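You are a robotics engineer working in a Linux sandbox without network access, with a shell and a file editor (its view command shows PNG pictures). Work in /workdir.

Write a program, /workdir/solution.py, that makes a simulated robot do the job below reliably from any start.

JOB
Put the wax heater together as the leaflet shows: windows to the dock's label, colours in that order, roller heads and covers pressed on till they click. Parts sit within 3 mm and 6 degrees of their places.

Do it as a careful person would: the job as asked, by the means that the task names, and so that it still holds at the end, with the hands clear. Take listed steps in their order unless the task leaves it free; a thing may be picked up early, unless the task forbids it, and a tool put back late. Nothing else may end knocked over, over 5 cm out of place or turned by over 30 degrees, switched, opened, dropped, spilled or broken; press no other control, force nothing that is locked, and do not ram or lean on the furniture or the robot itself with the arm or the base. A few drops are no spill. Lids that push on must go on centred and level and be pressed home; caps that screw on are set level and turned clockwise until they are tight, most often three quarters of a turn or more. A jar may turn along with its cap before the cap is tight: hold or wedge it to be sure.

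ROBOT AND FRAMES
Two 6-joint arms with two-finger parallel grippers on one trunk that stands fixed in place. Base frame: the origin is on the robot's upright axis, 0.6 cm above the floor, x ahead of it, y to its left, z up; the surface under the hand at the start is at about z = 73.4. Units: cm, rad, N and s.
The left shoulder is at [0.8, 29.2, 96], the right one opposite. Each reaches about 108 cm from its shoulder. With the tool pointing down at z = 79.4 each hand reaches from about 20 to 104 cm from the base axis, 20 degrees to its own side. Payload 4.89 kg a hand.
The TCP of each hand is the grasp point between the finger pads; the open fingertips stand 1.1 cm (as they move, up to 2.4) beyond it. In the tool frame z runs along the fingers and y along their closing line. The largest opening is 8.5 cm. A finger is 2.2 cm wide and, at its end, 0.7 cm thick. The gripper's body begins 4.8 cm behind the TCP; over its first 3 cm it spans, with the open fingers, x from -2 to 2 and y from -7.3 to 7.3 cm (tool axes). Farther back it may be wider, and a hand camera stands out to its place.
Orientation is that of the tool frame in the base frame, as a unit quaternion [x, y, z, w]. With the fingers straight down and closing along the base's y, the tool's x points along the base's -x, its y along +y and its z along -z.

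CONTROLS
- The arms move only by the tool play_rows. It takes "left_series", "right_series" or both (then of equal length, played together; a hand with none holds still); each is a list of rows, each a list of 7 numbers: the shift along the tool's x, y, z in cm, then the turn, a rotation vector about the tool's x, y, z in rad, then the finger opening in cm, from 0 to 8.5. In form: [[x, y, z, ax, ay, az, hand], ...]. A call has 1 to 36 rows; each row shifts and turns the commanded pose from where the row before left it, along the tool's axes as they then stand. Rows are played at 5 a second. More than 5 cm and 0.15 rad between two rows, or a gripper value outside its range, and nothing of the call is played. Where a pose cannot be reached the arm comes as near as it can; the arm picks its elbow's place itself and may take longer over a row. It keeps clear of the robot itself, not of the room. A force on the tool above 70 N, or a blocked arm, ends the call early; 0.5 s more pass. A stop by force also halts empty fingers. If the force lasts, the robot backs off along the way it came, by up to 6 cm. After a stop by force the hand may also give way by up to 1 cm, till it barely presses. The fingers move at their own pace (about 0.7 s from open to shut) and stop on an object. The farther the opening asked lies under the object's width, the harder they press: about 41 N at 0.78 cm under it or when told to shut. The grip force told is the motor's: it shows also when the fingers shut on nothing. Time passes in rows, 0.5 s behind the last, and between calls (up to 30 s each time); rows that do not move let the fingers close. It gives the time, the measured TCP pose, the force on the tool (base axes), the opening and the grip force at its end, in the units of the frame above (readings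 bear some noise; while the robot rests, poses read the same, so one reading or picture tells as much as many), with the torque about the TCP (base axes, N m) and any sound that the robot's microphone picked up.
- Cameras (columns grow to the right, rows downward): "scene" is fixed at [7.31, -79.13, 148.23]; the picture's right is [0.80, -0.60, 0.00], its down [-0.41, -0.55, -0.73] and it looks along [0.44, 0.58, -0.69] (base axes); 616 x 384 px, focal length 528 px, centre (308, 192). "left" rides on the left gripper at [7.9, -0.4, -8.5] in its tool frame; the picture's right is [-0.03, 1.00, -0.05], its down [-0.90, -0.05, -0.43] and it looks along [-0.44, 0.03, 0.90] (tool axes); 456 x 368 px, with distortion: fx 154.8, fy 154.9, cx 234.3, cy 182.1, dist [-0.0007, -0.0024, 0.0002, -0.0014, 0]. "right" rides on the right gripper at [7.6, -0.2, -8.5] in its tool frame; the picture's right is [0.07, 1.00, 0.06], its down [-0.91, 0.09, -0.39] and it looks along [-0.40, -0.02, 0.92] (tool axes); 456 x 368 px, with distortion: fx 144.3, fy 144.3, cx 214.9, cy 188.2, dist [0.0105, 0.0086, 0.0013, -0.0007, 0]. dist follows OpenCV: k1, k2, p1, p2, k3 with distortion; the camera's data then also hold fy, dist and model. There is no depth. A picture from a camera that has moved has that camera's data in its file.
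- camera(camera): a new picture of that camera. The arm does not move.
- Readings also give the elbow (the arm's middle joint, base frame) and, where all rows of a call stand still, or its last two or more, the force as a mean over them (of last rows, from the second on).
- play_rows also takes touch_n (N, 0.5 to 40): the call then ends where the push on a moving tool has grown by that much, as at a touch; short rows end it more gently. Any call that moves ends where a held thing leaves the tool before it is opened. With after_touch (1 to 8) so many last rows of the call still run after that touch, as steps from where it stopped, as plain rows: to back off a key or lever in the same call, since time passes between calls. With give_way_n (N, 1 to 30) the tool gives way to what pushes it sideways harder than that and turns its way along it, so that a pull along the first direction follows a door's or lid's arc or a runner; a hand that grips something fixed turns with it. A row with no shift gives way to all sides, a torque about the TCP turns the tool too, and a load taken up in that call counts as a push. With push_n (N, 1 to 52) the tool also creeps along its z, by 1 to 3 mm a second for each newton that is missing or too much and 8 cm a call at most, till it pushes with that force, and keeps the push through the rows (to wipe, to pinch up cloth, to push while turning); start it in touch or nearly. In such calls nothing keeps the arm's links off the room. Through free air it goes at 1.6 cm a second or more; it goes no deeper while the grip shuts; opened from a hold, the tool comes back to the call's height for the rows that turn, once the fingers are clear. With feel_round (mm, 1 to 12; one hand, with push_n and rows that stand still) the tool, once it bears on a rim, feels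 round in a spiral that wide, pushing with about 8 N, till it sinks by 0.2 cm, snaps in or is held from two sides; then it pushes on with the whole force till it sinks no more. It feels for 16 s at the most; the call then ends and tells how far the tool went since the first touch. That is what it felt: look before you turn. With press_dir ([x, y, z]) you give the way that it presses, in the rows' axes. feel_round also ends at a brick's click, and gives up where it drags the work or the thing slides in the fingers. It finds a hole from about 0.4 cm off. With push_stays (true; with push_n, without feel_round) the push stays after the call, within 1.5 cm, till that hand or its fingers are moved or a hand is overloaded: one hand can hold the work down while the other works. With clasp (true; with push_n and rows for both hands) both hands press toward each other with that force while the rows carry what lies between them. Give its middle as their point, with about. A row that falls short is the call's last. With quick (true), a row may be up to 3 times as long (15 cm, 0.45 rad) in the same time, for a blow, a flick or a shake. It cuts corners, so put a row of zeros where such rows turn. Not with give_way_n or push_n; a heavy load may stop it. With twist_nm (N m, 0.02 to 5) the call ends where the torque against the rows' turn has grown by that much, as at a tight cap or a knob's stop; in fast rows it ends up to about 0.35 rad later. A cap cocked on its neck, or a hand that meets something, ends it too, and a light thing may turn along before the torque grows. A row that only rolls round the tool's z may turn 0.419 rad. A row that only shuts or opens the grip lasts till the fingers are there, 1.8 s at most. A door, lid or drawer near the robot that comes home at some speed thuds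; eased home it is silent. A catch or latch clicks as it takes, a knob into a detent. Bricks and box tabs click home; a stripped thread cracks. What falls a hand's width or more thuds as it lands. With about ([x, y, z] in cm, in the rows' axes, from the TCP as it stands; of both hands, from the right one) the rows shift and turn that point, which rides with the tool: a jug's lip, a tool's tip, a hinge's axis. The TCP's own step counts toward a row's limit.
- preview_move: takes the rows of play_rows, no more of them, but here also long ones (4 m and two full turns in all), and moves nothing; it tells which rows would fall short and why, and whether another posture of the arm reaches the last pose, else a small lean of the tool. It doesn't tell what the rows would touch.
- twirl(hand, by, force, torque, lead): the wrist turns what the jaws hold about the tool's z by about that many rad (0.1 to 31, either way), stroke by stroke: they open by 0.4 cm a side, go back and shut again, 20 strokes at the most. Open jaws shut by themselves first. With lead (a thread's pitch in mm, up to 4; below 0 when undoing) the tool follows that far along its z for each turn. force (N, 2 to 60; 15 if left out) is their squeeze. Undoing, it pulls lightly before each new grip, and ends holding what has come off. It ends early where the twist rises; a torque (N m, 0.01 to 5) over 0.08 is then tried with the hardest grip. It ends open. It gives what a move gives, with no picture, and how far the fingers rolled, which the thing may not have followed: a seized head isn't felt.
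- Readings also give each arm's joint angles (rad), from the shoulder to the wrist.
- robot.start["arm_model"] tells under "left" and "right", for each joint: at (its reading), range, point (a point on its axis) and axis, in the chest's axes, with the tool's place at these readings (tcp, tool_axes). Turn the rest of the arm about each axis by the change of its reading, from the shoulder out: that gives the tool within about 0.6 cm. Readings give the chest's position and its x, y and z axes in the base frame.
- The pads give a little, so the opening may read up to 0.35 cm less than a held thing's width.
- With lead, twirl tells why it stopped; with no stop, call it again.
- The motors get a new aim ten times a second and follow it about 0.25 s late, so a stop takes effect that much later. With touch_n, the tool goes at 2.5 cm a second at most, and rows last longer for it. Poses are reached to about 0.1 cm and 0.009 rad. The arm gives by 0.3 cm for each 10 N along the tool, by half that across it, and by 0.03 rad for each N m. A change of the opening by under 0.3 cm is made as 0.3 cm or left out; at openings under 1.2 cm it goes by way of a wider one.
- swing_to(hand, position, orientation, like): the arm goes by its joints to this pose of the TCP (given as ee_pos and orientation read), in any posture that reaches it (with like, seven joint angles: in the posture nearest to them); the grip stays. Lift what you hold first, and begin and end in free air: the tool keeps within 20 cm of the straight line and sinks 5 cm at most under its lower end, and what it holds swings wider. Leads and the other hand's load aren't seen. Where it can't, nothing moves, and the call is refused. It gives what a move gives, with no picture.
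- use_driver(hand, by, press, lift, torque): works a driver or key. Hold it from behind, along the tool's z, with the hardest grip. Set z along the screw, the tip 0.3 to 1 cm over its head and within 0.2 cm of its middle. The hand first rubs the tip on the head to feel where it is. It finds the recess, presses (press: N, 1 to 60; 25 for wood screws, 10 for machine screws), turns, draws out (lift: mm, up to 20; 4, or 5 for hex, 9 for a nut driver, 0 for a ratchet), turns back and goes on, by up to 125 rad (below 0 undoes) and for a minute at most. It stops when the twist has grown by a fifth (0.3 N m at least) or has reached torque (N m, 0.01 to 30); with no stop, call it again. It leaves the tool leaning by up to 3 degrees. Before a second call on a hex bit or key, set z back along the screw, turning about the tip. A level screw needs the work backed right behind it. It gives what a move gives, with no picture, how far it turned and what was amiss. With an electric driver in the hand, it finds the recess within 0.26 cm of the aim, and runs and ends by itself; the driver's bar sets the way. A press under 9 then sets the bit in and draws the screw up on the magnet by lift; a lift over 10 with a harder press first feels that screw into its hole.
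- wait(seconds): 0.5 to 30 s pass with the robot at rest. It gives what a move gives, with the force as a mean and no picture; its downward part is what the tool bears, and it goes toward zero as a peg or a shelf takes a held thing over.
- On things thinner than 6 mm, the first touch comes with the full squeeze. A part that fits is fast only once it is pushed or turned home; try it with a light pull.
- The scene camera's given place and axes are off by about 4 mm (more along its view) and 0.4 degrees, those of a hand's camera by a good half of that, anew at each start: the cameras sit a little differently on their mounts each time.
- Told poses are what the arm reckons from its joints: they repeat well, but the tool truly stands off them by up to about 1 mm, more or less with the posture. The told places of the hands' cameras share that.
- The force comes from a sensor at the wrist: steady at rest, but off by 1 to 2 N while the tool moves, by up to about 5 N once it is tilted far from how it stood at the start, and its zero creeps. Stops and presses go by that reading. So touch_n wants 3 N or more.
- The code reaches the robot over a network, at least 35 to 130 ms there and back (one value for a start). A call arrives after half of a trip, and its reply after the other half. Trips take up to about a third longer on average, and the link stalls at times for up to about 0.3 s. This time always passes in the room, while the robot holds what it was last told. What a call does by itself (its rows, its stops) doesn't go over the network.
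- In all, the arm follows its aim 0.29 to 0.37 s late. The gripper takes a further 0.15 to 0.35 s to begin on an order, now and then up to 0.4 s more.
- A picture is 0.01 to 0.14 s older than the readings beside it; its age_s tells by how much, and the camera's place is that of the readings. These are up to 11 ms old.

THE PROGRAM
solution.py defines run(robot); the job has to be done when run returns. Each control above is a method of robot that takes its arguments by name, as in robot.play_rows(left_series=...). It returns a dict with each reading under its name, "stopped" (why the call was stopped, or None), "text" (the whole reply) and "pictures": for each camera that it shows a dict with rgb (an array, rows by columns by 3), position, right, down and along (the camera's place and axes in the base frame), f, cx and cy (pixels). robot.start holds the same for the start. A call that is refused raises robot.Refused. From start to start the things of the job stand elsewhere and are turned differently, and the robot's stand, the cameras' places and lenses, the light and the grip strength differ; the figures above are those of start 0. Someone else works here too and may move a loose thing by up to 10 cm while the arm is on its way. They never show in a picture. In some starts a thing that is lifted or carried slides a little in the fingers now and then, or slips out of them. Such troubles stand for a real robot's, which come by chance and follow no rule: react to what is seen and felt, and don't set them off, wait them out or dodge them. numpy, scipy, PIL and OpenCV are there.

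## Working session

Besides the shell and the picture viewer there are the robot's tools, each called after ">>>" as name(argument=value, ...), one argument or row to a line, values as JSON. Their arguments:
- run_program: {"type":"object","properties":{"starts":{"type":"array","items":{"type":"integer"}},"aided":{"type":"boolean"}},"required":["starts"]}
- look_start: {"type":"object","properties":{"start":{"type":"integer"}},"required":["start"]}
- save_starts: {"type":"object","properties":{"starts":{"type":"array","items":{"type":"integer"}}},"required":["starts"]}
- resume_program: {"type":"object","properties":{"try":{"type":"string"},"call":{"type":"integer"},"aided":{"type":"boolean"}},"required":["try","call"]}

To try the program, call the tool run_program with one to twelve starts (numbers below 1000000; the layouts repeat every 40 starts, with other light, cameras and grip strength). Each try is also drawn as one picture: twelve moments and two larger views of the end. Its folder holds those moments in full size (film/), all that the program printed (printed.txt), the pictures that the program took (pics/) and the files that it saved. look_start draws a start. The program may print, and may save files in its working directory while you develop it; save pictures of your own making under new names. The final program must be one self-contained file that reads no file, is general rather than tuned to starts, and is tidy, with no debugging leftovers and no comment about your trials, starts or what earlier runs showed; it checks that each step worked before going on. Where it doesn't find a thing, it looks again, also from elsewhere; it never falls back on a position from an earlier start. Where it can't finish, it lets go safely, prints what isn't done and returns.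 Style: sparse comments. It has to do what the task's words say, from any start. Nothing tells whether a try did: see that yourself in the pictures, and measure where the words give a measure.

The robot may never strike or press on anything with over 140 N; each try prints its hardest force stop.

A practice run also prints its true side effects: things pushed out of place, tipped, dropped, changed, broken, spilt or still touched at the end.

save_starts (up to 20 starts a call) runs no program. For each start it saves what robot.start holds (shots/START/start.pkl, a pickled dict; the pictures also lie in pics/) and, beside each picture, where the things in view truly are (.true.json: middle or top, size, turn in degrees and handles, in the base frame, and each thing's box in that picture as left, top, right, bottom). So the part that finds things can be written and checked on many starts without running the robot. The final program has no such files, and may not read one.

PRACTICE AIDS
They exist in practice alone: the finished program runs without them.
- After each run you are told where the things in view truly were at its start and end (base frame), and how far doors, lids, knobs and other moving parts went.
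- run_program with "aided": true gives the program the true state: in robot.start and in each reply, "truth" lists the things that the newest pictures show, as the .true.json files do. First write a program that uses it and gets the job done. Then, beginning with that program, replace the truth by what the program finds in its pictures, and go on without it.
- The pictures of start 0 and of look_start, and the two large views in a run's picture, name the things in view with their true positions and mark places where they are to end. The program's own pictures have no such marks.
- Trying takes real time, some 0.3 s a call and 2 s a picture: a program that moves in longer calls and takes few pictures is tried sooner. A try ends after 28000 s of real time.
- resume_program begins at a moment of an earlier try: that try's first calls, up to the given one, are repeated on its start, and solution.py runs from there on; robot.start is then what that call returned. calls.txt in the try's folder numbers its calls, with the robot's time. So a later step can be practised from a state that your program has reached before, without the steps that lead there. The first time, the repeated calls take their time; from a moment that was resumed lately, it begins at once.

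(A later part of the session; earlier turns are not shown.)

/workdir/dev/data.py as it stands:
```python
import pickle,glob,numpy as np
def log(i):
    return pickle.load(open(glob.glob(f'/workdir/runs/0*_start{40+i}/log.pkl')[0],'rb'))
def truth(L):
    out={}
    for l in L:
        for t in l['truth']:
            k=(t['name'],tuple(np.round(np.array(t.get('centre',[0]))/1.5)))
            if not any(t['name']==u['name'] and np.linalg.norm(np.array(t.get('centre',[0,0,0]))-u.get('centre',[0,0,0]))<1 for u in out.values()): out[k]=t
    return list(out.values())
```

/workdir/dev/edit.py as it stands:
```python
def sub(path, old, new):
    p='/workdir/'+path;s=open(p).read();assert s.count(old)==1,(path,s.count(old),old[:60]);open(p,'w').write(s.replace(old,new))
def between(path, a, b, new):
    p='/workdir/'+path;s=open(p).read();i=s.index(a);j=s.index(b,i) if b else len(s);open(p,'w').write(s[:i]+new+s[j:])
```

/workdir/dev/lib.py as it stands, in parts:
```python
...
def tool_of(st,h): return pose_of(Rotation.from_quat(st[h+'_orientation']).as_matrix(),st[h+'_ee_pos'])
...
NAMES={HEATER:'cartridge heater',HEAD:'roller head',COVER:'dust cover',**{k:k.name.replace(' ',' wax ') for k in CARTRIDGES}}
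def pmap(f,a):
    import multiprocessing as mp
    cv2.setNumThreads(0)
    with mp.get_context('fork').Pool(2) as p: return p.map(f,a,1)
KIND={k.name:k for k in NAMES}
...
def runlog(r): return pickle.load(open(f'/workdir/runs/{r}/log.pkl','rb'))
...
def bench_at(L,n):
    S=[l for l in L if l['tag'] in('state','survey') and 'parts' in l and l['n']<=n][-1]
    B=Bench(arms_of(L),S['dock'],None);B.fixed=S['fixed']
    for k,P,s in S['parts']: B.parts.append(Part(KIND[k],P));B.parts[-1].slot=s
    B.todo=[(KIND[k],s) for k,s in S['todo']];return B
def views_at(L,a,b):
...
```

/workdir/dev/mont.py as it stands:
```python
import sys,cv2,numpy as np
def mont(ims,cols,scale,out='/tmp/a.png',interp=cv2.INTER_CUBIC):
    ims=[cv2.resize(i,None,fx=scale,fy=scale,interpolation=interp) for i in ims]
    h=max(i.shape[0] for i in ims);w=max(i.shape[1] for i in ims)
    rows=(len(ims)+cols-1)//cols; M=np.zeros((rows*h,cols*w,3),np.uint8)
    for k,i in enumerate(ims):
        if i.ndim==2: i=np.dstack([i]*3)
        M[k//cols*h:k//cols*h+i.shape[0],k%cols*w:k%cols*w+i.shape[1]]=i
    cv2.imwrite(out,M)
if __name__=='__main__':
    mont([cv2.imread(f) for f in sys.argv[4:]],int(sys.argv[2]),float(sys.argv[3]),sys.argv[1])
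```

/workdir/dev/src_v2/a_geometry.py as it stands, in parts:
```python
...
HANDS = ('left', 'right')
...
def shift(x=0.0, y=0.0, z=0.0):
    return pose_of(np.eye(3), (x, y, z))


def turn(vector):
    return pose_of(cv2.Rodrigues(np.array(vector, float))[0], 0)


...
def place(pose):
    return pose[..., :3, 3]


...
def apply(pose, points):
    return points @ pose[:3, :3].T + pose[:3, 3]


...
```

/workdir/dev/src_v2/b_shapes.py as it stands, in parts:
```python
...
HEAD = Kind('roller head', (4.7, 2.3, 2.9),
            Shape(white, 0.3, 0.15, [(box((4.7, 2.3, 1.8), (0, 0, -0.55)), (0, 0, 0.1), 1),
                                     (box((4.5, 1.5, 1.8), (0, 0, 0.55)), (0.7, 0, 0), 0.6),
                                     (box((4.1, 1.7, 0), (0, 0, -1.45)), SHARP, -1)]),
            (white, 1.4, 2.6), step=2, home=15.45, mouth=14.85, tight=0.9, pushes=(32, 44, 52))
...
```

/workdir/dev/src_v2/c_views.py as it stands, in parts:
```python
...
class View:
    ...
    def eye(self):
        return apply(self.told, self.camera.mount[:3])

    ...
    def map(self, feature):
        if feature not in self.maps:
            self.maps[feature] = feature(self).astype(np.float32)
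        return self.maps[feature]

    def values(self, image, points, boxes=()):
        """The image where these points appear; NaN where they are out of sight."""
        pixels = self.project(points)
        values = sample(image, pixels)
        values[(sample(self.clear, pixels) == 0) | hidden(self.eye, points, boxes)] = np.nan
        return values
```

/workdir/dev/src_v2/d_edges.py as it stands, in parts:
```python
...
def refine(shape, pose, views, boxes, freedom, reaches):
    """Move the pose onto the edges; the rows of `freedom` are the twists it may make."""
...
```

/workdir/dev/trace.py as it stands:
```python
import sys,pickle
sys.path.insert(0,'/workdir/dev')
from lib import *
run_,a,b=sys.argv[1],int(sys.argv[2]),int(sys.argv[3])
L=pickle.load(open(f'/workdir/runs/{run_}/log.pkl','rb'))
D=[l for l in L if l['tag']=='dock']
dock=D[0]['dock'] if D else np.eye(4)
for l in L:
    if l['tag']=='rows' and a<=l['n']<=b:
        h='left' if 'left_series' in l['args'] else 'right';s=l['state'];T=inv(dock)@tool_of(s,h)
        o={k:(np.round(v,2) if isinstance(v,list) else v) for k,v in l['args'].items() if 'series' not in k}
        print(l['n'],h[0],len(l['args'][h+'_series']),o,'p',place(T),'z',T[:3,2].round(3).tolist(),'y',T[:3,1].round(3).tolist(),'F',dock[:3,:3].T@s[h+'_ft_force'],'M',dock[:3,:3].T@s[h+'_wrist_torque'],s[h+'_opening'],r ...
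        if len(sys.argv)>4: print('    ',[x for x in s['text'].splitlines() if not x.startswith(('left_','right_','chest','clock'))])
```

```bash
cd /workdir && python3 dev/heads.py '01[3-8]_*' 2>&1 | tail -20 | cut -c1-150; python3 dev/trace.py 018_start19 316 345 | cut -c1-230
```

```text
Traceback (most recent call last):
  File "/workdir/dev/heads.py", line 7, in <module>
    L=runlog(r[14:]);D=[l for l in L if l['tag']=='dock'][0]['dock'];I=inv(D)
                       ~~~~~~~~~~~~~~~~~~~~~~~~~~~~~~~~~~^^^
IndexError: list index out of range
316 l 20 {} p [-13.77   5.91  15.03] z [0.758, -0.282, -0.588] y [-0.228, -0.959, 0.166] F [3.43 2.45 1.  ] M [-0.25  0.38 -0.47] 8.52 728.9 
318 l 20 {} p [-44.42 -39.75  36.1 ] z [-0.0, -0.004, -1.0] y [-0.807, -0.59, 0.003] F [ 0.22  0.36 -0.9 ] M [-0.05  0.06 -0.  ] 8.52 733.9 
319 r 1 {'touch_n': 5} p [-7.5  -1.58 19.63] z [0.0, 0.705, -0.709] y [-1.0, -0.0, -0.0] F [-0.07 -1.45  2.5 ] M [-0.07  0.04  0.01] 4.67 735.1 
320 r 17 {'touch_n': 4} p [-7.68 -1.64 17.56] z [-0.007, 0.708, -0.706] y [-1.0, -0.009, 0.001] F [ 0.26 -0.66  4.  ] M [-0.07  0.12  0.06] 4.67 739.2 stopped in row 17 (right hand): the force on the tool changed by as much as was
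321 r 5 {'push_n': 20, 'press_dir': array([ 0.71, -0.  ,  0.71])} p [-7.71 -1.7  17.52] z [-0.004, 0.719, -0.695] y [-1.0, -0.006, -0.001] F [ 1.93 -0.78 19.9 ] M [ 0.2  -0.09  0.  ] 4.67 741.0 
322 r 5 {'push_n': 32, 'press_dir': array([0.72, 0.  , 0.7 ])} p [-7.72 -1.75 17.48] z [-0.0, 0.726, -0.687] y [-1.0, -0.003, -0.002] F [ 2.92 -1.06 30.8 ] M [ 0.4  -0.31  0.01] 4.67 742.7 
323 r 5 {'push_n': 44, 'press_dir': array([0.73, 0.  , 0.69])} p [-7.66 -1.86 16.3 ] z [-0.009, 0.727, -0.686] y [-1.0, -0.002, 0.011] F [ 5.62 -2.48 38.2 ] M [ 0.3  -0.06  0.05] 4.73 744.5 
324 r 1 {} p [-7.66 -1.83 16.3 ] z [-0.011, 0.724, -0.69] y [-1.0, -0.003, 0.013] F [ 4.28 -2.49 31.3 ] M [0.29 0.05 0.03] 4.73 745.4 
325 r 1 {} p [-7.63 -1.86 16.31] z [-0.012, 0.723, -0.691] y [-1.0, -0.003, 0.014] F [ 1.01 -0.38 24.  ] M [0.31 0.13 0.01] 4.73 746.4 
326 r 1 {} p [-7.65 -1.83 16.32] z [-0.01, 0.718, -0.696] y [-1.0, -0.003, 0.012] F [ 2.25 -0.4  17.6 ] M [ 0.14  0.18 -0.  ] 4.73 747.3 
327 r 1 {} p [-7.63 -1.85 16.33] z [-0.01, 0.714, -0.701] y [-1.0, -0.004, 0.01] F [-0.63  0.06 10.9 ] M [0.06 0.28 0.05] 4.73 748.3 
328 r 1 {} p [-7.64 -1.83 16.35] z [-0.011, 0.709, -0.705] y [-1.0, -0.006, 0.009] F [ 0.06 -1.12  5.3 ] M [0.03 0.28 0.05] 4.73 749.2 
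329 r 4 {} p [-7.56 -1.77 18.88] z [-0.005, 0.705, -0.709] y [-1.0, -0.006, 0.002] F [ 0.15 -1.09 -0.1 ] M [-0.13  0.06  0.02] 4.73 750.8 
330 r 8 {} p [-7.56 -1.76 18.87] z [-0.005, 0.707, -0.708] y [-1.0, -0.006, 0.002] F [ 0.1  -1.31 -0.1 ] M [-0.11  0.06  0.01] 4.73 753.1 
331 r 4 {} p [-7.59 -1.77 21.83] z [-0.005, 0.707, -0.708] y [-1.0, -0.006, 0.002] F [ 0.25 -1.48 -0.7 ] M [-0.03  0.09  0.04] 4.73 754.6 
333 l 20 {} p [-13.58   5.56  17.26] z [0.758, -0.283, -0.588] y [-0.23, -0.959, 0.165] F [4.26 2.44 1.3 ] M [-0.24  0.48 -0.49] 8.52 760.0 
335 l 20 {} p [-44.5  -39.69  36.1 ] z [-0.0, -0.004, -1.0] y [-0.807, -0.59, 0.003] F [ 0.49  0.11 -0.2 ] M [-0.03  0.08  0.01] 8.52 765.0 
336 r 21 {} p [ -6.46 -10.53   9.98] z [-0.46, 0.39, -0.798] y [-0.577, 0.552, 0.602] F [-0.88 -4.11  1.8 ] M [ 0.11 -0.    0.03] 5.17 768.5 stopped in row 12 (right hand): the held thing left the tool; the commanded pose is now t
337 r 8 {} p [ -6.46 -10.53   9.97] z [-0.461, 0.39, -0.797] y [-0.579, 0.548, 0.604] F [-0.36 -3.27  1.5 ] M [0.08 0.04 0.06] 5.17 770.9 
338 r 4 {} p [ -5.13 -11.58  12.3 ] z [-0.457, 0.392, -0.798] y [-0.58, 0.55, 0.602] F [-0.09 -0.94  1.  ] M [ 0.08 -0.04 -0.07] 5.17 772.5 
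340 l 28 {} p [-14.14 -17.42   9.99] z [0.616, -0.316, -0.722] y [0.786, 0.183, 0.59] F [2.91 1.61 0.3 ] M [-0.23  0.33 -0.35] 8.52 779.6 
342 l 29 {} p [-44.37 -39.76  36.17] z [-0.001, 0.002, -1.0] y [-0.805, -0.593, -0.0] F [ 0.63 -0.06 -0.3 ] M [-0.01  0.11 -0.  ] 8.52 786.3 
343 r 13 {} p [ -5.25 -13.8    5.57] z [-0.772, 0.001, -0.635] y [0.002, 1.0, 0.0] F [ 0.62  2.61 20.6 ] M [-0.03  0.29  0.12] 5.17 790.0 
344 r 8 {} p [ -5.25 -13.8    5.57] z [-0.772, 0.001, -0.635] y [0.002, 1.0, 0.0] F [ 0.67  2.42 20.8 ] M [-0.03  0.29  0.04] 5.17 792.4 
345 r 1 {} p [ -5.26 -13.8    5.58] z [-0.769, 0.003, -0.639] y [0.002, 1.0, 0.002] F [-1.01  2.12 12.4 ] M [0.02 0.22 0.08] 5.17 793.4 
```

```bash
cd /workdir && python3 - <<'E'
import sys;sys.path.insert(0,'dev')
from edit import *
sub('dev/heads.py',"L=runlog(r[14:]);D=[l for l in L if l['tag']=='dock'][0]['dock'];I=inv(D)","L=runlog(r[14:]);D=[l['dock'] for l in L if 'dock' in l]\n    if not D: continue\n    I=inv(D[0])")
E
python3 dev/heads.py '01[2-8]_*' 2>&1 | tail -20 | cut -c1-150
```

```text
0.04 18_19 315 -0.11 -0.06 -4.75 neck -0.02 -0.02 sink 0.08 1.26
0.16 18_17 330 -0.02 0.04 0.64 neck -0.04 0.01 sink 0.7
0.16 18_5 323 0.03 -0.18 0.74 neck 0.02 0.06 sink 0.74
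0.17 16_18 263 0.01 -0.17 0.69 neck -0.01 0.01 sink 0.77
0.17 17_4 538 0.05 -0.16 0.67 neck -0.03 0.13 sink 0.36 0.89
0.17 17_4 702 0.12 -0.0 0.7 neck -0.03 -0.02 sink 0.7
0.18 16_2 311 -0.04 0.02 0.65 neck -0.06 0.01 sink 0.41 0.83
0.19 18_16 329 -0.03 -0.11 0.7 neck 0.02 0.08 sink 0.72
0.2 17_4 513 -0.11 -0.1 0.71 neck 0.07 0.0 sink 0.7
0.22 16_3 452 0.04 -0.02 0.7 neck -0.05 -0.02 sink 0.77
0.22 18_13 504 0.08 0.07 0.68 neck -0.01 -0.05 sink 0.72 0.83
0.22 18_17 301 0.07 0.11 0.72 neck -0.11 -0.04 sink 0.69
60
[[-0.13 -0.09  0.    0.09  0.14]
 [-0.18 -0.16 -0.04  0.03  0.06]
 [ 0.53  0.59  0.68  0.73  0.78]
 [-0.11 -0.07  0.    0.07  0.09]
 [-0.04 -0.01  0.06  0.13  0.16]]
```

```bash
cd /workdir && cat dev/across.py | cut -c1-250; cat dev/lib.py | cut -c1-200 | head -60
```

```text
import sys,glob,re
import numpy as np
np.set_printoptions(precision=2,suppress=True)
E={}
err=lambda l:np.array(re.search(r'true-est \[(.*?)\]',l).group(1).split(),float)
for f in sorted(glob.glob('/workdir/runs/'+sys.argv[1]+'/notes.txt')):
    Ls=[l.replace('roller ','') for l in open(f).read().splitlines()]
    for i,l in enumerate(Ls):
        if ' across ' in l and 'true-est' in l and 'true-est' in Ls[i-1]:
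            w=l.split('|')[0].split();k=w[-5];a,b=err(Ls[i-1]),err(l);own=float(Ls[i-1].split('|')[0].split()[-1]);sl='SLID' in Ls[i+1]
            E.setdefault(k,[]).append((np.linalg.norm(a),np.linalg.norm(b),float(w[-2]),own,float(w[-1])))
            if sl or np.linalg.norm(a)>.22 or np.linalg.norm(b)>.22: print(f.split('/')[-2][1:].replace('start',''),w[0],k,'own',own,'both',*w[-4:],a,b,'SLID'*sl)
for k,e in E.items(): print(k,len(e),'plan/fit err, share, own, both',*np.percentile(e,[50,90,100],axis=0))
import glob,sys,time,warnings
sys.path.insert(0,'/workdir/dev')
for f in sorted(glob.glob('/workdir/src/*.py')): exec(compile(open(f).read(),f,'exec'))
from data import *
from mont import mont
np.set_printoptions(precision=2,suppress=True,linewidth=170)
def tool_of(st,h): return pose_of(Rotation.from_quat(st[h+'_orientation']).as_matrix(),st[h+'_ee_pos'])
def views_of(L):
    C={};V=[]
    for l in L:
        h=l['cam']
        if h=='scene':continue
        if h not in C:C[h]=Camera(l['pic'])
        V.append(View(C[h],l['pic'],tool_of(l['state'],h),l['state'][h+'_opening']));V[-1].tag=l['tag']
    return V
TR=pickle.load(open('/workdir/data/truth40.pkl','rb'))
def true_dock(i):
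    d=[t for t in TR[i] if t['name']=='heater dock'][0];return shift(*d['centre'])@spin(Z,d['yaw'])@shift(z=-1.8)
def diff(A,B):
    E=inv(A)@B;return np.r_[place(E),np.degrees(turn_vector(E))]
CAL=pickle.load(open('/workdir/data/cal40.pkl','rb'))
def load(i):
    V=views_of(log(i))
    for c,m in zip(dict.fromkeys(v.camera for v in V),CAL[i][1]): c.mount=m.copy()
    learn_colours(CAL[i][0],V);return V,CAL[i][0]
def true_pose(t):
    P=shift(*t['centre'])@spin(Z,t['yaw'])@spin(X,t['tilt'])
    return P
warnings.simplefilter('ignore')
NAMES={HEATER:'cartridge heater',HEAD:'roller head',COVER:'dust cover',**{k:k.name.replace(' ',' wax ') for k in CARTRIDGES}}
def pmap(f,a):
    import multiprocessing as mp
    cv2.setNumThreads(0)
    with mp.get_context('fork').Pool(2) as p: return p.map(f,a,1)
KIND={k.name:k for k in NAMES}
def crop(v,k,pose,size=220,label='',lines=True,gain=1.3,extra=None):
    c=v.project(apply(pose@k.box,CUBE));m=(c.min(0)+c.max(0))/2;r=max(np.ptp(c,axis=0))/2*1.25+4;s=size/2/r
    im=cv2.warpAffine((v.raw[...,::-1]*gain).clip(0,255).astype('u1'),np.array([[s,0,size/2-s*m[0]],[0,s,size/2-s*m[1]]]),(size,size),flags=cv2.INTER_CUBIC)
    for P,col in((extra,(0,255,0)),(pose,(0,0,255))):
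      if lines and P is not None:
        p,a,_,w=k.shape.edges(apply(inv(P),v.eye),P[2,:3])
        for e,f in zip(v.project(apply(P,p-.25*a)),v.project(apply(P,p+.25*a))): cv2.line(im,*[tuple((16*((q-m)*s+size/2)).astype(int).tolist()) for q in(e,f)],col,1,cv2.LINE_AA,4)
    cv2.putText(im,str(label),(2,12),0,.42,(0,255,255));return im
def runlog(r): return pickle.load(open(f'/workdir/runs/{r}/log.pkl','rb'))
def arms_of(L):
    P=[l for l in L if l['tag']=='pic'][:2]
    A=[Arm(l['cam'],apply(inv(tool_of(l['state'],l['cam'])),np.array(l['pic']['position']))) for l in P];A[0].mind(A[1],A[1].park);A[1].mind(A[0],A[0].park);return A
def bench_at(L,n):
    S=[l for l in L if l['tag'] in('state','survey') and 'parts' in l and l['n']<=n][-1]
    B=Bench(arms_of(L),S['dock'],None);B.fixed=S['fixed']
    for k,P,s in S['parts']: B.parts.append(Part(KIND[k],P));B.parts[-1].slot=s
    B.todo=[(KIND[k],s) for k,s in S['todo']];return B
def views_at(L,a,b):
    C={}
    for l in [l for l in L if l['tag']=='pic'][:2]: C[l['cam']]=Camera(l['pic'])
    for h,c in [l for l in L if l['tag']=='dock'][0]['cameras'].items(): vars(C[h]).update(c)
    V=[]
    for l in L:
        if l['tag']=='pic' and a<=l['n']<=b and l['cam']!='scene':
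            h=l['cam'];V.append(View(C[h],l['pic'],tool_of(l['state'],h),l['state'][h+'_opening']));V[-1].n=l['n'];V[-1].truth=l['truth'];V[-1].hand=h
```

```bash
cd /workdir && cat > dev/across2.py <<'E'
# two-view in-hand fits: measured move against true move, in the dock's frame
import sys,re
sys.path.insert(0,'/workdir/dev')
from lib import *
R={}
for r in sorted(glob.glob('/workdir/runs/'+sys.argv[1])):
    L=runlog(r[14:]);I=inv([l['dock'] for l in L if 'dock' in l][0])
    for i,l in enumerate(L):
        if l['tag']=='across' and l['a'][1]>1 and l['a'][3]>.45:
            c=[p for p in L[:i] if p['tag']=='carried'][-1];k=KIND[l['a'][0]]
            if abs(c['pose'][2,2])<.99: continue
            T=[t for p in [p for p in L[:i] if p['tag']=='pic'][-2:] for t in p['truth'] if t['name']==NAMES[k]]
            t=min(T,key=lambda t:norm(place(c['pose'])-t['centre']))
            foot=-Z*k.size/2
            R.setdefault(k.name.split()[-1],[]).append(np.r_[I[:3,:3]@(t['centre']-place(c['pose'])),I[:3,:3]@place(l['pose']-c['pose']),I[:3,:3]@(apply(l['pose'],foot)-apply(c['pose'],foot))])
for k,E in R.items():
    E=np.array(E);ok=norm(E[:,:3],axis=1)<.22
    print(k,len(E),'true mean',E[ok,:3].mean(0),'sd',E[ok,:3].std(0),'fit-true mean',(E[:,3:6]-E[:,:3]).mean(0),'sd',(E[:,3:6]-E[:,:3]).std(0),'foot move',np.percentile(norm(E[ok,6:],axis=1),[50,90,100]))
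    for e in E[~ok]: print('   ',e)
E
python3 dev/across2.py '018_*'
```

```text
heater 23 true mean [-0.01  0.01  0.  ] sd [0.05 0.05 0.06] fit-true mean [-0.   -0.02 -0.  ] sd [0.06 0.05 0.07] foot move [0.11 0.2  0.35]
    [-0.02  0.03 -0.26 -0.04 -0.01 -0.22 -0.06 -0.01 -0.22]
    [-0.01 -0.01 -0.67 -0.04 -0.03 -0.58 -0.1  -0.03 -0.58]
cartridge 25 true mean [-0.02  0.    0.01] sd [0.04 0.04 0.06] fit-true mean [ 0.03 -0.   -0.01] sd [0.06 0.04 0.05] foot move [0.09 0.19 0.22]
    [-0.21 -0.04  0.09 -0.14  0.02  0.02 -0.12  0.02  0.02]
    [-0.15  0.03 -0.17 -0.07  0.05 -0.19  0.01  0.05 -0.19]
    [-0.06 -0.03 -0.24  0.01  0.03 -0.19  0.01  0.04 -0.19]
    [-0.24 -0.03 -0.42 -0.38  0.01 -0.4  -0.62  0.01 -0.39]
head 24 true mean [-0.01 -0.    0.02] sd [0.04 0.07 0.06] fit-true mean [ 0.02  0.01 -0.01] sd [0.05 0.08 0.05] foot move [0.1  0.16 0.28]
    [ 0.03 -0.06  0.76  0.03 -0.15  0.72  0.03 -0.03  0.73]
cover 21 true mean [-0.02 -0.03 -0.03] sd [0.04 0.06 0.06] fit-true mean [0.01 0.03 0.02] sd [0.05 0.05 0.07] foot move [0.08 0.18 0.31]
    [-0.02  0.17 -0.14 -0.07  0.16 -0.04 -0.07  0.17 -0.04]
```

```bash
cd /workdir && cat > /tmp/d.py <<'E'
import sys
sys.path.insert(0,'/workdir/dev')
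from lib import *
R=[]
for r in sorted(glob.glob('/workdir/runs/01[368]_*')):
    L=runlog(r[14:]);I=inv([l['dock'] for l in L if 'dock' in l][0])
    P=[l for l in L if l['tag']=='pic']
    D=[(l['n'],t) for l in P for t in l['truth'] if t['name']=='heater dock']
    if not D: continue
    n=[l['n'] for l in L if l['tag']=='carried' and 'head' in l['a'][0]]
    if not n: continue
    a=D[0][1];b=[t for m,t in D if m<=n[0]+1][-1]
    C={}
    for l in P:
        if l['n']<=n[0]+1:
            for t in l['truth']:
                if 'wax cart' in t['name']: C[t['name']]=apply(I,np.array(t['centre']))
    c=np.array(sorted(map(list,C.values())));c[:,0]-=7.6*np.round(c[:,0]/7.6)
    R.append(np.r_[apply(I,np.array(a['centre'])),apply(I,np.array(b['centre']))[:2],c[:,0],c[:,1]]);print(r[14:],R[-1])
print(np.median(R,0),np.std(R,0))
E
python3 /tmp/d.py; cat src/d_edges.py | sed -n 55,95p
```

```text
013_start0 [-0.05  0.06  1.81 -0.05  0.06 -0.05 -0.05  0.06  0.16  0.16  0.16]
013_start6 [0.   0.05 1.83 0.   0.05 0.   0.   0.   0.13 0.15 0.08]
013_start8 [ 0.08  0.09  1.93  0.08  0.09  1.7   3.5  -3.5   2.07  1.48 -5.69]
016_start18 [-0.01 -0.06  1.78  0.04  0.02 -0.01  0.04 -0.07  0.01  0.02  0.14]
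016_start2 [-0.06  0.01  1.79 -0.06  0.01 -0.07 -0.06  0.04 -0.01  0.01  0.03]
016_start3 [-0.01  0.04  1.89 -0.01  0.04 -0.18  0.06 -0.07  0.05  0.16  0.07]
016_start6 [0.   0.06 1.84 0.   0.06 0.   0.   0.01 0.23 0.16 0.18]
016_start8 [ 0.08  0.11  1.89  0.08  0.11  1.7   3.5  -3.49  2.1   1.52 -5.66]
018_start10 [ 0.01  0.08  1.74  0.01  0.08 -0.1   0.01  0.01  0.16  0.08  0.2 ]
018_start11 [-0.03 -0.1   1.76 -0.04  0.   -0.16  0.05 -0.13  0.02  0.11  0.07]
018_start13 [-0.02  0.07  1.83 -0.02  0.07 -0.03 -0.01 -0.11  0.09  0.17  0.06]
018_start14 [0.02 0.03 1.87 0.02 0.03 0.18 0.01 0.04 0.15 0.13 0.13]
018_start16 [ 0.09 -0.02  1.79  0.1   0.08 -0.01  0.    0.03  0.2   0.09  0.18]
018_start17 [-0.01 -0.03  1.8  -0.01 -0.03 -0.04 -0.11  0.1   0.01 -0.04  0.13]
018_start19 [-0.03  0.02  1.79 -0.03  0.02  0.05 -0.03 -0.02  0.1   0.02 -0.04]
018_start5 [-0.01 -0.02  1.78 -0.01 -0.02 -0.08  0.07 -0.08  0.04  0.1   0.1 ]
[-0.01  0.03  1.81 -0.    0.05 -0.02  0.01 -0.01  0.11  0.12  0.09] [0.04 0.06 0.05 0.05 0.04 0.58 1.16 1.15 0.66 0.47 1.91]
        for view in views:
            points, slopes, offsets, strength, weight = edge_matches(DOCK, dock, view, (), reach)
            rows = np.zeros((len(points), len(spread)))
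            rows[:, :6] = twist_rows(points, slopes, place(dock))
            at = 6 + 6 * cameras.index(view.camera)
            rows[:, at:at + 6] = -twist_rows(points, slopes, view.eye) @ np.kron(np.eye(2), view.told[:3, :3])
            found.append((rows, offsets, strength * weight))
        prior = np.concatenate([np.zeros(6)] + [-camera.mount for camera in cameras])
        step = solve(*map(np.concatenate, zip(*found)), spread, prior, 6 * reach)
        dock = nudged(dock, step[:6])
        for camera, change in zip(cameras, step[6:].reshape(-1, 6)):
            camera.mount += change
    return dock


def matches(shape, pose, views, boxes, reach):
    found = [edge_matches(shape, pose, view, boxes, reach) for view in views]
    return [np.concatenate(column) for column in zip(*found)]


def refine(shape, pose, views, boxes, freedom, reaches):
    """Move the pose onto the edges; the rows of `freedom` are the twists it may make."""
    moved = np.zeros(len(freedom))
    for reach in reaches:
        points, slopes, offsets, strength, weight = matches(shape, pose, views, boxes, reach)
        rows = twist_rows(points, slopes, place(pose)) @ freedom.T
        scale = np.maximum(reach * norm(slopes, axis=1), 0.8)
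        step = solve(rows, offsets, strength * weight, np.ones(len(freedom)), -moved, scale)
        moved += step
        pose = nudged(pose, step @ freedom)
    return pose


def support(shape, pose, views, boxes):
    """What share of the shape's edges the pictures show, and how many more than by chance."""
    _, slopes, offsets, strength, weight = matches(shape, pose, views, boxes, 0.2)
    slack = 0.5 + 0.08 * norm(slopes, axis=1)
    shown = (strength * weight * np.exp(-(offsets / slack) ** 2)).sum()
    return shown / (weight.sum() + 3), shown - 0.25 * weight.sum()
```

```bash
cd /workdir && cat > /tmp/e.py <<'E'
import sys
sys.path.insert(0,'/workdir/dev')
from lib import *
R=[];Q=[]
for r in sorted(glob.glob('/workdir/runs/01[68]_*')):
    L=runlog(r[14:]);I=inv([l['dock'] for l in L if 'dock' in l][0]);prev={};E={h:[] for h in HANDS}
    for i,l in enumerate(L):
        if l['tag']=='rows':
            h='left' if 'left_series' in l['args'] else 'right';T=tool_of(l['state'],h)
            if h in prev:
                G=prev[h]
                for s in l['args'][h+'_series']: G=G@shift(*s[:3])@turn(s[3:6])
                E[h].append(I[:3,:3]@place(T-G))
            prev[h]=T
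            nx=L[i+1]['tag'].strip() if i+1<len(L) else ''
            if nx=='mouth' and norm(E[h][-3])<.3: R.append(np.r_[E[h][-3][:2],E[h][-2][:2],L[i+1]['a'][0][:2]])
R=np.array(R);print(len(R),R.mean(0).round(3).tolist(),R.std(0).round(3).tolist(),abs(R).max(0));print(np.corrcoef(R.T))
E
python3 /tmp/e.py
```

```text
159 [0.003, -0.012, 0.003, 0.012, 0.003, 0.01] [0.053, 0.073, 0.04, 0.038, 0.034, 0.044] [0.17 0.22 0.1  0.12 0.1  0.14]
[[ 1.   -0.09 -0.32  0.03 -0.17  0.09]
 [-0.09  1.   -0.02 -0.08 -0.02 -0.07]
 [-0.32 -0.02  1.    0.04  0.36 -0.03]
 [ 0.03 -0.08  0.04  1.    0.13 -0.02]
 [-0.17 -0.02  0.36  0.13  1.   -0.06]
 [ 0.09 -0.07 -0.03 -0.02 -0.06  1.  ]]
```

```bash
cd /workdir && cat > /tmp/e.py <<'E'
import sys
sys.path.insert(0,'/workdir/dev')
from lib import *
R=[]
def one(r):
    R=[]
    L=runlog(r[14:]);D=[l['dock'] for l in L if 'dock' in l][0];I=inv(D)
    for i,l in enumerate(L):
        if l['tag']=='across' and 'head' in l['a'][0] and l['a'][1]>1 and abs((I@l['pose'])[2,3]-18.3)<.6:
            B=bench_at(L,l['n']);V=views_at(L,l['n']-5,l['n'])[-2:]
            p=min([p for p in B.parts if p.kind.step==1],key=lambda p:norm(place(p.pose-l['pose'])))
            T=[t for v in V for t in v.truth if t['name']==NAMES[p.kind]]
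            H=min([t for v in V for t in v.truth if t['name']=='roller head'],key=lambda t:norm(place(l['pose'])-t['centre']))
            if not T: continue
            c=[q for q in L[:i] if q['tag']=='carried'][-1]
            sc=[*[s for s in l['screens'] if norm(s-p.box)>.01],l['pose']@HEAD.box]
            out=[]
            for sh in (p.kind.shape,p.kind.outline):
                P=refine(sh,p.pose,V,sc,.15*np.eye(6)[:2],(.3,.2,.15));out+=list((I[:3,:3]@place(P-p.pose))[:2])
            R.append(np.r_[(I[:3,:3]@(T[0]['centre']-place(p.pose)))[:2],out,(I[:3,:3]@(H['centre']-place(c['pose'])))[:2],(I[:3,:3]@place(l['pose']-c['pose']))[:2],T[0]['tilt']])
    return R
R=np.array(sum(pmap(one,sorted(glob.glob('/workdir/runs/018_*'))),[]))
print(R);print(R.mean(0),R.std(0))
for a in (2,4): print('neck fit err',(R[:,a:a+2]-R[:,:2]).mean(0),(R[:,a:a+2]-R[:,:2]).std(0))
rel=R[:,6:8]-R[:,:2];print('rel',rel.mean(0),rel.std(0))
for a in(2,4):
  for wn,wh in((1,1),(1,.5),(.6,.5),(.6,0),(0,.5)):
    e=rel-(wh*R[:,8:10]-wn*R[:,a:a+2]);print(a,wn,wh,e.mean(0),e.std(0).round(3).tolist(),abs(e).max(0))
E
python3 /tmp/e.py
```

```text
[[ 0.01  0.08  0.17  0.28  0.05  0.05 -0.04  0.08  0.03  0.01  0.  ]
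 [-0.1   0.16 -0.09  0.18 -0.05  0.1  -0.03  0.13  0.01  0.14  0.  ]
 [ 0.01  0.2   0.16  0.33 -0.05  0.12 -0.   -0.    0.    0.11  0.  ]
 [ 0.05  0.11  0.1  -0.15  0.09  0.    0.03 -0.07 -0.   -0.13  0.  ]
 [-0.16  0.02 -0.11 -0.   -0.01  0.01  0.02 -0.1   0.01 -0.21  0.  ]
 [-0.13  0.07 -0.06 -0.11 -0.05  0.07 -0.01  0.1   0.03  0.13  0.  ]
 [-0.01  0.17  0.09  0.32  0.03  0.22 -0.08 -0.04  0.08  0.2   0.  ]
 [-0.03  0.09  0.05  0.19 -0.01  0.06 -0.07 -0.01  0.01 -0.01  0.  ]
 [-0.11  0.06  0.05  0.33 -0.04  0.08  0.02  0.1   0.05  0.04  0.  ]
 [ 0.01  0.13 -0.    0.12  0.07  0.09 -0.03 -0.05  0.05 -0.02  0.  ]
 [ 0.18  0.15  0.06  0.03 -0.   -0.06 -0.01 -0.09 -0.   -0.05  0.  ]
 [ 0.04  0.13 -0.02 -0.11 -0.01  0.04  0.05  0.06  0.    0.05  0.  ]
 [ 0.    0.09 -0.13  0.25  0.    0.22 -0.01 -0.03  0.02 -0.04  0.  ]
 [-0.01  0.2  -0.06  0.08 -0.14  0.03 -0.06 -0.09 -0.09 -0.21  0.  ]
 [ 0.03  0.18  0.06  0.13 -0.09 -0.02 -0.02 -0.02  0.   -0.07  0.  ]
 [-0.11 -0.04 -0.02 -0.15 -0.01 -0.03 -0.    0.03 -0.02  0.01  0.  ]
 [-0.04  0.01  0.03  0.12  0.07  0.06 -0.04 -0.01 -0.07 -0.06  0.  ]
 [ 0.1   0.13  0.12  0.15  0.02  0.02  0.04  0.04 -0.01  0.07  0.  ]
 [-0.03  0.02  0.06  0.14 -0.04  0.06  0.02 -0.01 -0.01  0.04  0.  ]
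 [ 0.05  0.1   0.08 -0.03  0.01 -0.11 -0.04 -0.06  0.03  0.08  0.  ]
 [ 0.07  0.1   0.15  0.24  0.04  0.2   0.    0.01  0.05  0.05  0.  ]
 [-0.08  0.04 -0.04  0.02 -0.03  0.05  0.05 -0.06  0.06  0.01  0.  ]
 [-0.08  0.1   0.18  0.4   0.03  0.16  0.02  0.06  0.    0.07  0.  ]]
[-0.01  0.1   0.04  0.12 -0.01  0.06 -0.01 -0.    0.01  0.01  0.  ] [0.08 0.06 0.09 0.16 0.05 0.08 0.04 0.07 0.04 0.1  0.  ]
neck fit err [0.05 0.02] [0.09 0.15]
neck fit err [ 0.01 -0.04] [0.08 0.1 ]
rel [ 0.01 -0.1 ] [0.09 0.09]
2 1 1 [0.03 0.01] [0.097, 0.163] [0.28 0.33]
2 1 0.5 [0.04 0.01] [0.095, 0.166] [0.28 0.36]
2 0.6 0.5 [ 0.02 -0.03] [0.081, 0.117] [0.21 0.22]
2 0.6 0 [ 0.03 -0.03] [0.082, 0.132] [0.21 0.27]
2 0 0.5 [ 0.   -0.11] [0.089, 0.09] [0.19 0.31]
4 1 1 [-0.01 -0.05] [0.092, 0.118] [0.19 0.35]
4 1 0.5 [-0.   -0.05] [0.09, 0.113] [0.19 0.31]
4 0.6 0.5 [-0.   -0.07] [0.086, 0.097] [0.19 0.27]
4 0.6 0 [ 0.   -0.06] [0.087, 0.109] [0.19 0.27]
4 0 0.5 [ 0.   -0.11] [0.089, 0.09] [0.19 0.31]
```

```bash
cd /workdir && cat > /tmp/d.py <<'E'
import sys
sys.path.insert(0,'/workdir/dev')
from lib import *
for r in sorted(glob.glob('/workdir/runs/018_*'))[:6]:
    L=runlog(r[14:]);I=inv([l['dock'] for l in L if 'dock' in l][0])
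    P=[l for l in L if l['tag']=='pic'];o=[]
    for what in('cartridge','head','cover'):
        n=[l['n'] for l in L if l['tag']=='carried' and what in l['a'][0] and (I@l['pose'])[2,3]>15]
        if not n: continue
        C={}
        for l in P:
            if l['n']<=n[0]+3:
                for t in l['truth']:
                    if 'centre' not in t: continue
                    p=apply(I,np.array(t['centre']))
                    if abs(p[1])<.5 and p[2]<16: C[t['name'].split()[-1],round(p[0]/7.6)]=p
        o.append(' '.join(f"{k[:5]} "+','.join(f'{C[k,s][1]:.2f}' for s in(-1,0,1) if (k,s) in C) for k in('dock','heater','cartridge','head') if (k,0) in C))
    print(r[14:],' | '.join(o))
E
python3 /tmp/d.py
```

```text
018_start10 dock 0.08 heate 0.07,0.08,0.10 | dock 0.08 heate 0.16,0.08,0.10 cartr 0.16,0.08,0.20 | dock 0.08 heate 0.17,0.08,0.10 cartr 0.17,0.08,0.20 head 0.17,0.08,0.10
018_start11 dock 0.00 heate -0.07,0.00,0.07 | dock 0.00 heate 0.03,0.01,0.07 cartr 0.02,0.11,0.07 | dock 0.00 heate -0.07,-0.10,0.08 cartr 0.03,0.00,0.07 head 0.03,0.00,0.07
018_start13 dock 0.07 heate 0.09,0.07,0.06 | dock 0.07 heate 0.09,0.07,0.06 cartr 0.09,0.17,0.06 | dock 0.07 heate 0.09,-0.03,-0.05 cartr 0.09,-0.03,-0.05 head 0.09,-0.03,-0.05
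018_start14 dock 0.03 heate -0.06,0.03,0.12 | dock 0.03 heate 0.04,0.13,0.13 cartr 0.15,0.13,0.13 | dock 0.03 heate 0.03,0.03,0.02 cartr 0.04,0.03,0.03 head 0.04,0.03,0.03
018_start16 dock 0.08 heate 0.09,0.08,0.08 | dock 0.08 heate 0.09,0.08,0.08 cartr 0.20,0.09,0.18 | dock 0.08 heate 0.09,0.08,-0.02 cartr 0.09,0.09,0.08 head 0.09,0.09,-0.02
018_start17 dock -0.03 heate 0.01,0.07,0.02 | dock -0.03 heate 0.01,-0.03,0.03 cartr 0.01,-0.04,0.13 | dock -0.03 heate 0.01,0.07,-0.08 cartr 0.01,-0.03,0.03 head 0.01,0.06,0.03
```

```bash
cd /workdir && cat > /tmp/d.py <<'E'
import sys
sys.path.insert(0,'/workdir/dev')
from lib import *
R=[]
for r in sorted(glob.glob('/workdir/runs/01[0368]_*')):
    L=runlog(r[14:]);D=[l['dock'] for l in L if 'dock' in l]
    if not D: continue
    I=inv(D[0]);P=[l for l in L if l['tag']=='pic']
    for i,l in enumerate(L):
        if l['tag']=='released' and 'cartridge' in l['a'][0] and abs((I@l['pose'])[2,3]-9.25)<.1:
            pr=[p for p in L[:i] if p['tag'].strip()=='press'][-1]
            rows=[p for p in L[:i] if p['tag']=='rows' and p['n']==pr['n']][0];h='left' if 'left_series' in rows['args'] else 'right'
            T=[t for p in P if p['n']<=l['n']+30 for t in p['truth'] if t['name']==NAMES[KIND[l['a'][0]]]][-1]
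            e=I[:3,:3]@(T['centre']-place(l['pose']))
            if norm(e)<.5: R.append(np.r_[e[:2],pr['a'][0][:2],(I[:3,:3]@rows['state'][h+'_ft_force'])[:2],(I@tool_of(rows['state'],h))[:2,2]])
R=np.array(R);print(len(R),R.mean(0),R.std(0));print(np.corrcoef(R.T)[:2])
E
python3 /tmp/d.py
```

```text
50 [-0.01  0.1  -0.01  0.09  0.51 -3.06 -0.    0.07] [0.08 0.06 0.08 0.07 2.55 1.57 0.12 0.22]
[[ 1.    0.18  0.65  0.07 -0.52  0.   -0.17 -0.07]
 [ 0.18  1.    0.01  0.52  0.07 -0.21  0.05 -0.32]]
```

```bash
cd /workdir && python3 dev/trace.py 018_start17 454 462 1 | cut -c1-420; grep -h PECK runs/*/notes.txt | awk '{print $3,$4}' | sed 's/ [-0-9.]*$//' | sort | uniq -c
```

```text
455 r 20 {} p [ 8.81  6.58 24.65] z [0.537, -0.451, -0.713] y [-0.688, 0.256, -0.679] F [-1.47  0.78  1.9 ] M [ 0.03 -0.03  0.03] 8.53 1086.3 
     ['right hand out of reach, approached as far as the arm can: row 17 (row 17: the arm would meet the other arm; short by 1.7 cm and 0.035 rad)', "right joints allow a turn about the tool's z of: [1.92, -4.014]"]
456 r 5 {} p [ 8.86  6.6  24.67] z [0.537, -0.451, -0.713] y [-0.688, 0.256, -0.679] F [-1.32  1.29  0.9 ] M [-0.08 -0.07 -0.04] 8.53 1087.3 
     ['right hand out of reach, approached as far as the arm can: row 1 (row 1: the arm would meet the other arm; short by 0.7 cm and 0.017 rad)', "right joints allow a turn about the tool's z of: [1.92, -4.014]"]
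457 r 5 {} p [ 8.85  6.6  24.68] z [0.537, -0.451, -0.713] y [-0.688, 0.256, -0.679] F [-1.21  1.2   1.4 ] M [-0.04 -0.02 -0.03] 8.53 1088.2 
     ['right hand out of reach, approached as far as the arm can: row 1 (row 1: the arm would meet the other arm; short by 0.8 cm and 0.017 rad)', "right joints allow a turn about the tool's z of: [1.92, -4.014]"]
458 r 19 {} p [ 8.87  6.59 27.99] z [0.537, -0.451, -0.713] y [-0.688, 0.256, -0.679] F [-2.12  1.32  1.2 ] M [-0.07 -0.16  0.01] 8.53 1089.6 
     ['right hand out of reach, approached as far as the arm can: row 3 (row 3: the arm would meet the other arm; short by 1.0 cm and 0.0 rad)', "right joints allow a turn about the tool's z of: [1.92, -4.014]"]
459 l 8 {} p [ 7.56 -0.94 24.17] z [-0.001, 0.707, -0.707] y [-1.0, -0.003, -0.002] F [ 0.34 -1.58  0.4 ] M [ 0.1   0.09 -0.  ] 5.6 1091.9 
     ["left joints allow a turn about the tool's z of: [0.0, 0.0]"]
460 l 4 {} p [ 7.56 -0.94 24.17] z [-0.001, 0.707, -0.707] y [-1.0, -0.003, -0.002] F [ 0.36 -1.88  0.6 ] M [0.12 0.1  0.01] 5.6 1092.8 
     ['left hand out of reach, approached as far as the arm can: row 1 (row 1: the arm would meet the other arm; short by 0.7 cm and 0.0 rad)', "left joints allow a turn about the tool's z of: [3.491, -2.443]"]
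461 l 4 {} p [ 7.56 -0.94 24.17] z [-0.001, 0.707, -0.707] y [-1.0, -0.003, -0.002] F [ 0.25 -1.69  0.6 ] M [ 0.08  0.08 -0.  ] 5.6 1093.7 
     ['left hand out of reach, approached as far as the arm can: row 1 (row 1: the arm would meet the other arm; short by 0.7 cm and 0.0 rad)', "left joints allow a turn about the tool's z of: [3.491, -2.443]"]
462 l 4 {} p [ 7.56 -0.94 24.17] z [-0.001, 0.707, -0.707] y [-1.0, -0.003, -0.002] F [ 0.45 -1.67  0.5 ] M [0.1  0.09 0.02] 5.6 1094.6 
     ['left hand out of reach, approached as far as the arm can: row 1 (row 1: the arm would meet the other arm; short by 0.7 cm and 0.0 rad)', "left joints allow a turn about the tool's z of: [3.491, -2.443]"]
      3 cover
      3 cover inf
     20 heater inf
      4 roller head
      2 yellow cartridge
```

```bash
cd /workdir && rm -rf dev/src_v3 && cp -r src dev/src_v3 && cat > /tmp/w.py <<'E'
import sys
sys.path.insert(0,'/workdir/dev')
from lib import *
L=runlog('018_start17')
for l in L:
    if l['tag']=='rows' and 450<=l['n']<=490 and 'left_series' in l['args'] and len(l['args']['left_series'])==8:
        print(l['n'],l['state']['left_ft_force'],[ (k,v) for k,v in l['state'].items() if 'mean' in k])
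print(list(l['state'].keys()) if 'state' in l else '')
l=[l for l in L if l['tag']=='rows' and l['n']==459][0];print([x for x in l['state']['text'].splitlines() if 'force' in x])
E
python3 /tmp/w.py
```

```text
459 [-1.6, -0.2, 0.4] [('left_mean force', [-1.73, -0.27, 0.43]), ('right_mean force', [1.33, 1.87, 0.98])]
463 [-1.7, -0.2, 0.5] [('left_mean force', [-1.74, -0.24, 0.46]), ('right_mean force', [1.34, 1.84, 1.0])]
467 [-1.7, -0.2, 0.4] [('left_mean force', [-1.79, -0.25, 0.56]), ('right_mean force', [1.34, 1.84, 1.03])]
471 [-2.0, -0.2, 0.6] [('left_mean force', [-1.74, -0.26, 0.56]), ('right_mean force', [1.23, 1.83, 1.02])]
475 [-1.6, -0.4, 0.5] [('left_mean force', [-1.75, -0.28, 0.58]), ('right_mean force', [1.25, 1.84, 1.06])]
479 [-1.5, -0.4, 0.7] [('left_mean force', [-1.68, -0.33, 0.56]), ('right_mean force', [1.29, 1.83, 1.06])]
483 [-1.5, -0.3, 0.5] [('left_mean force', [-1.68, -0.3, 0.56]), ('right_mean force', [1.3, 1.86, 1.07])]
487 [-1.6, -0.1, 0.8] [('left_mean force', [-1.67, -0.3, 0.55]), ('right_mean force', [1.31, 1.87, 1.04])]
['stopped', 'text', 'clock', 'left_ee_pos', 'left_orientation', 'left_ft_force', 'left_wrist_torque', 'left_opening', 'left_gripper_force', 'left_joint angles', 'left_elbow', 'left hand out of reach, approached as far as the arm can', 'right_ee_pos', 'right_orientation', 'right_ft_force', 'right_wrist_torque', 'right_opening', 'right_gripper_force', 'right_joint angles', 'right_elbow', "left joints allow a turn about the tool's z of", 'chest position', 'chest axes']
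['left_ft_force: [-1.6, -0.2, 0.4]', 'left_mean force: [-1.73, -0.27, 0.43]', 'left_gripper_force: 42.0', 'right_ft_force: [1.4, 2.2, 0.9]', 'right_mean force: [1.33, 1.87, 0.98]', 'right_gripper_force: 0.0']
```

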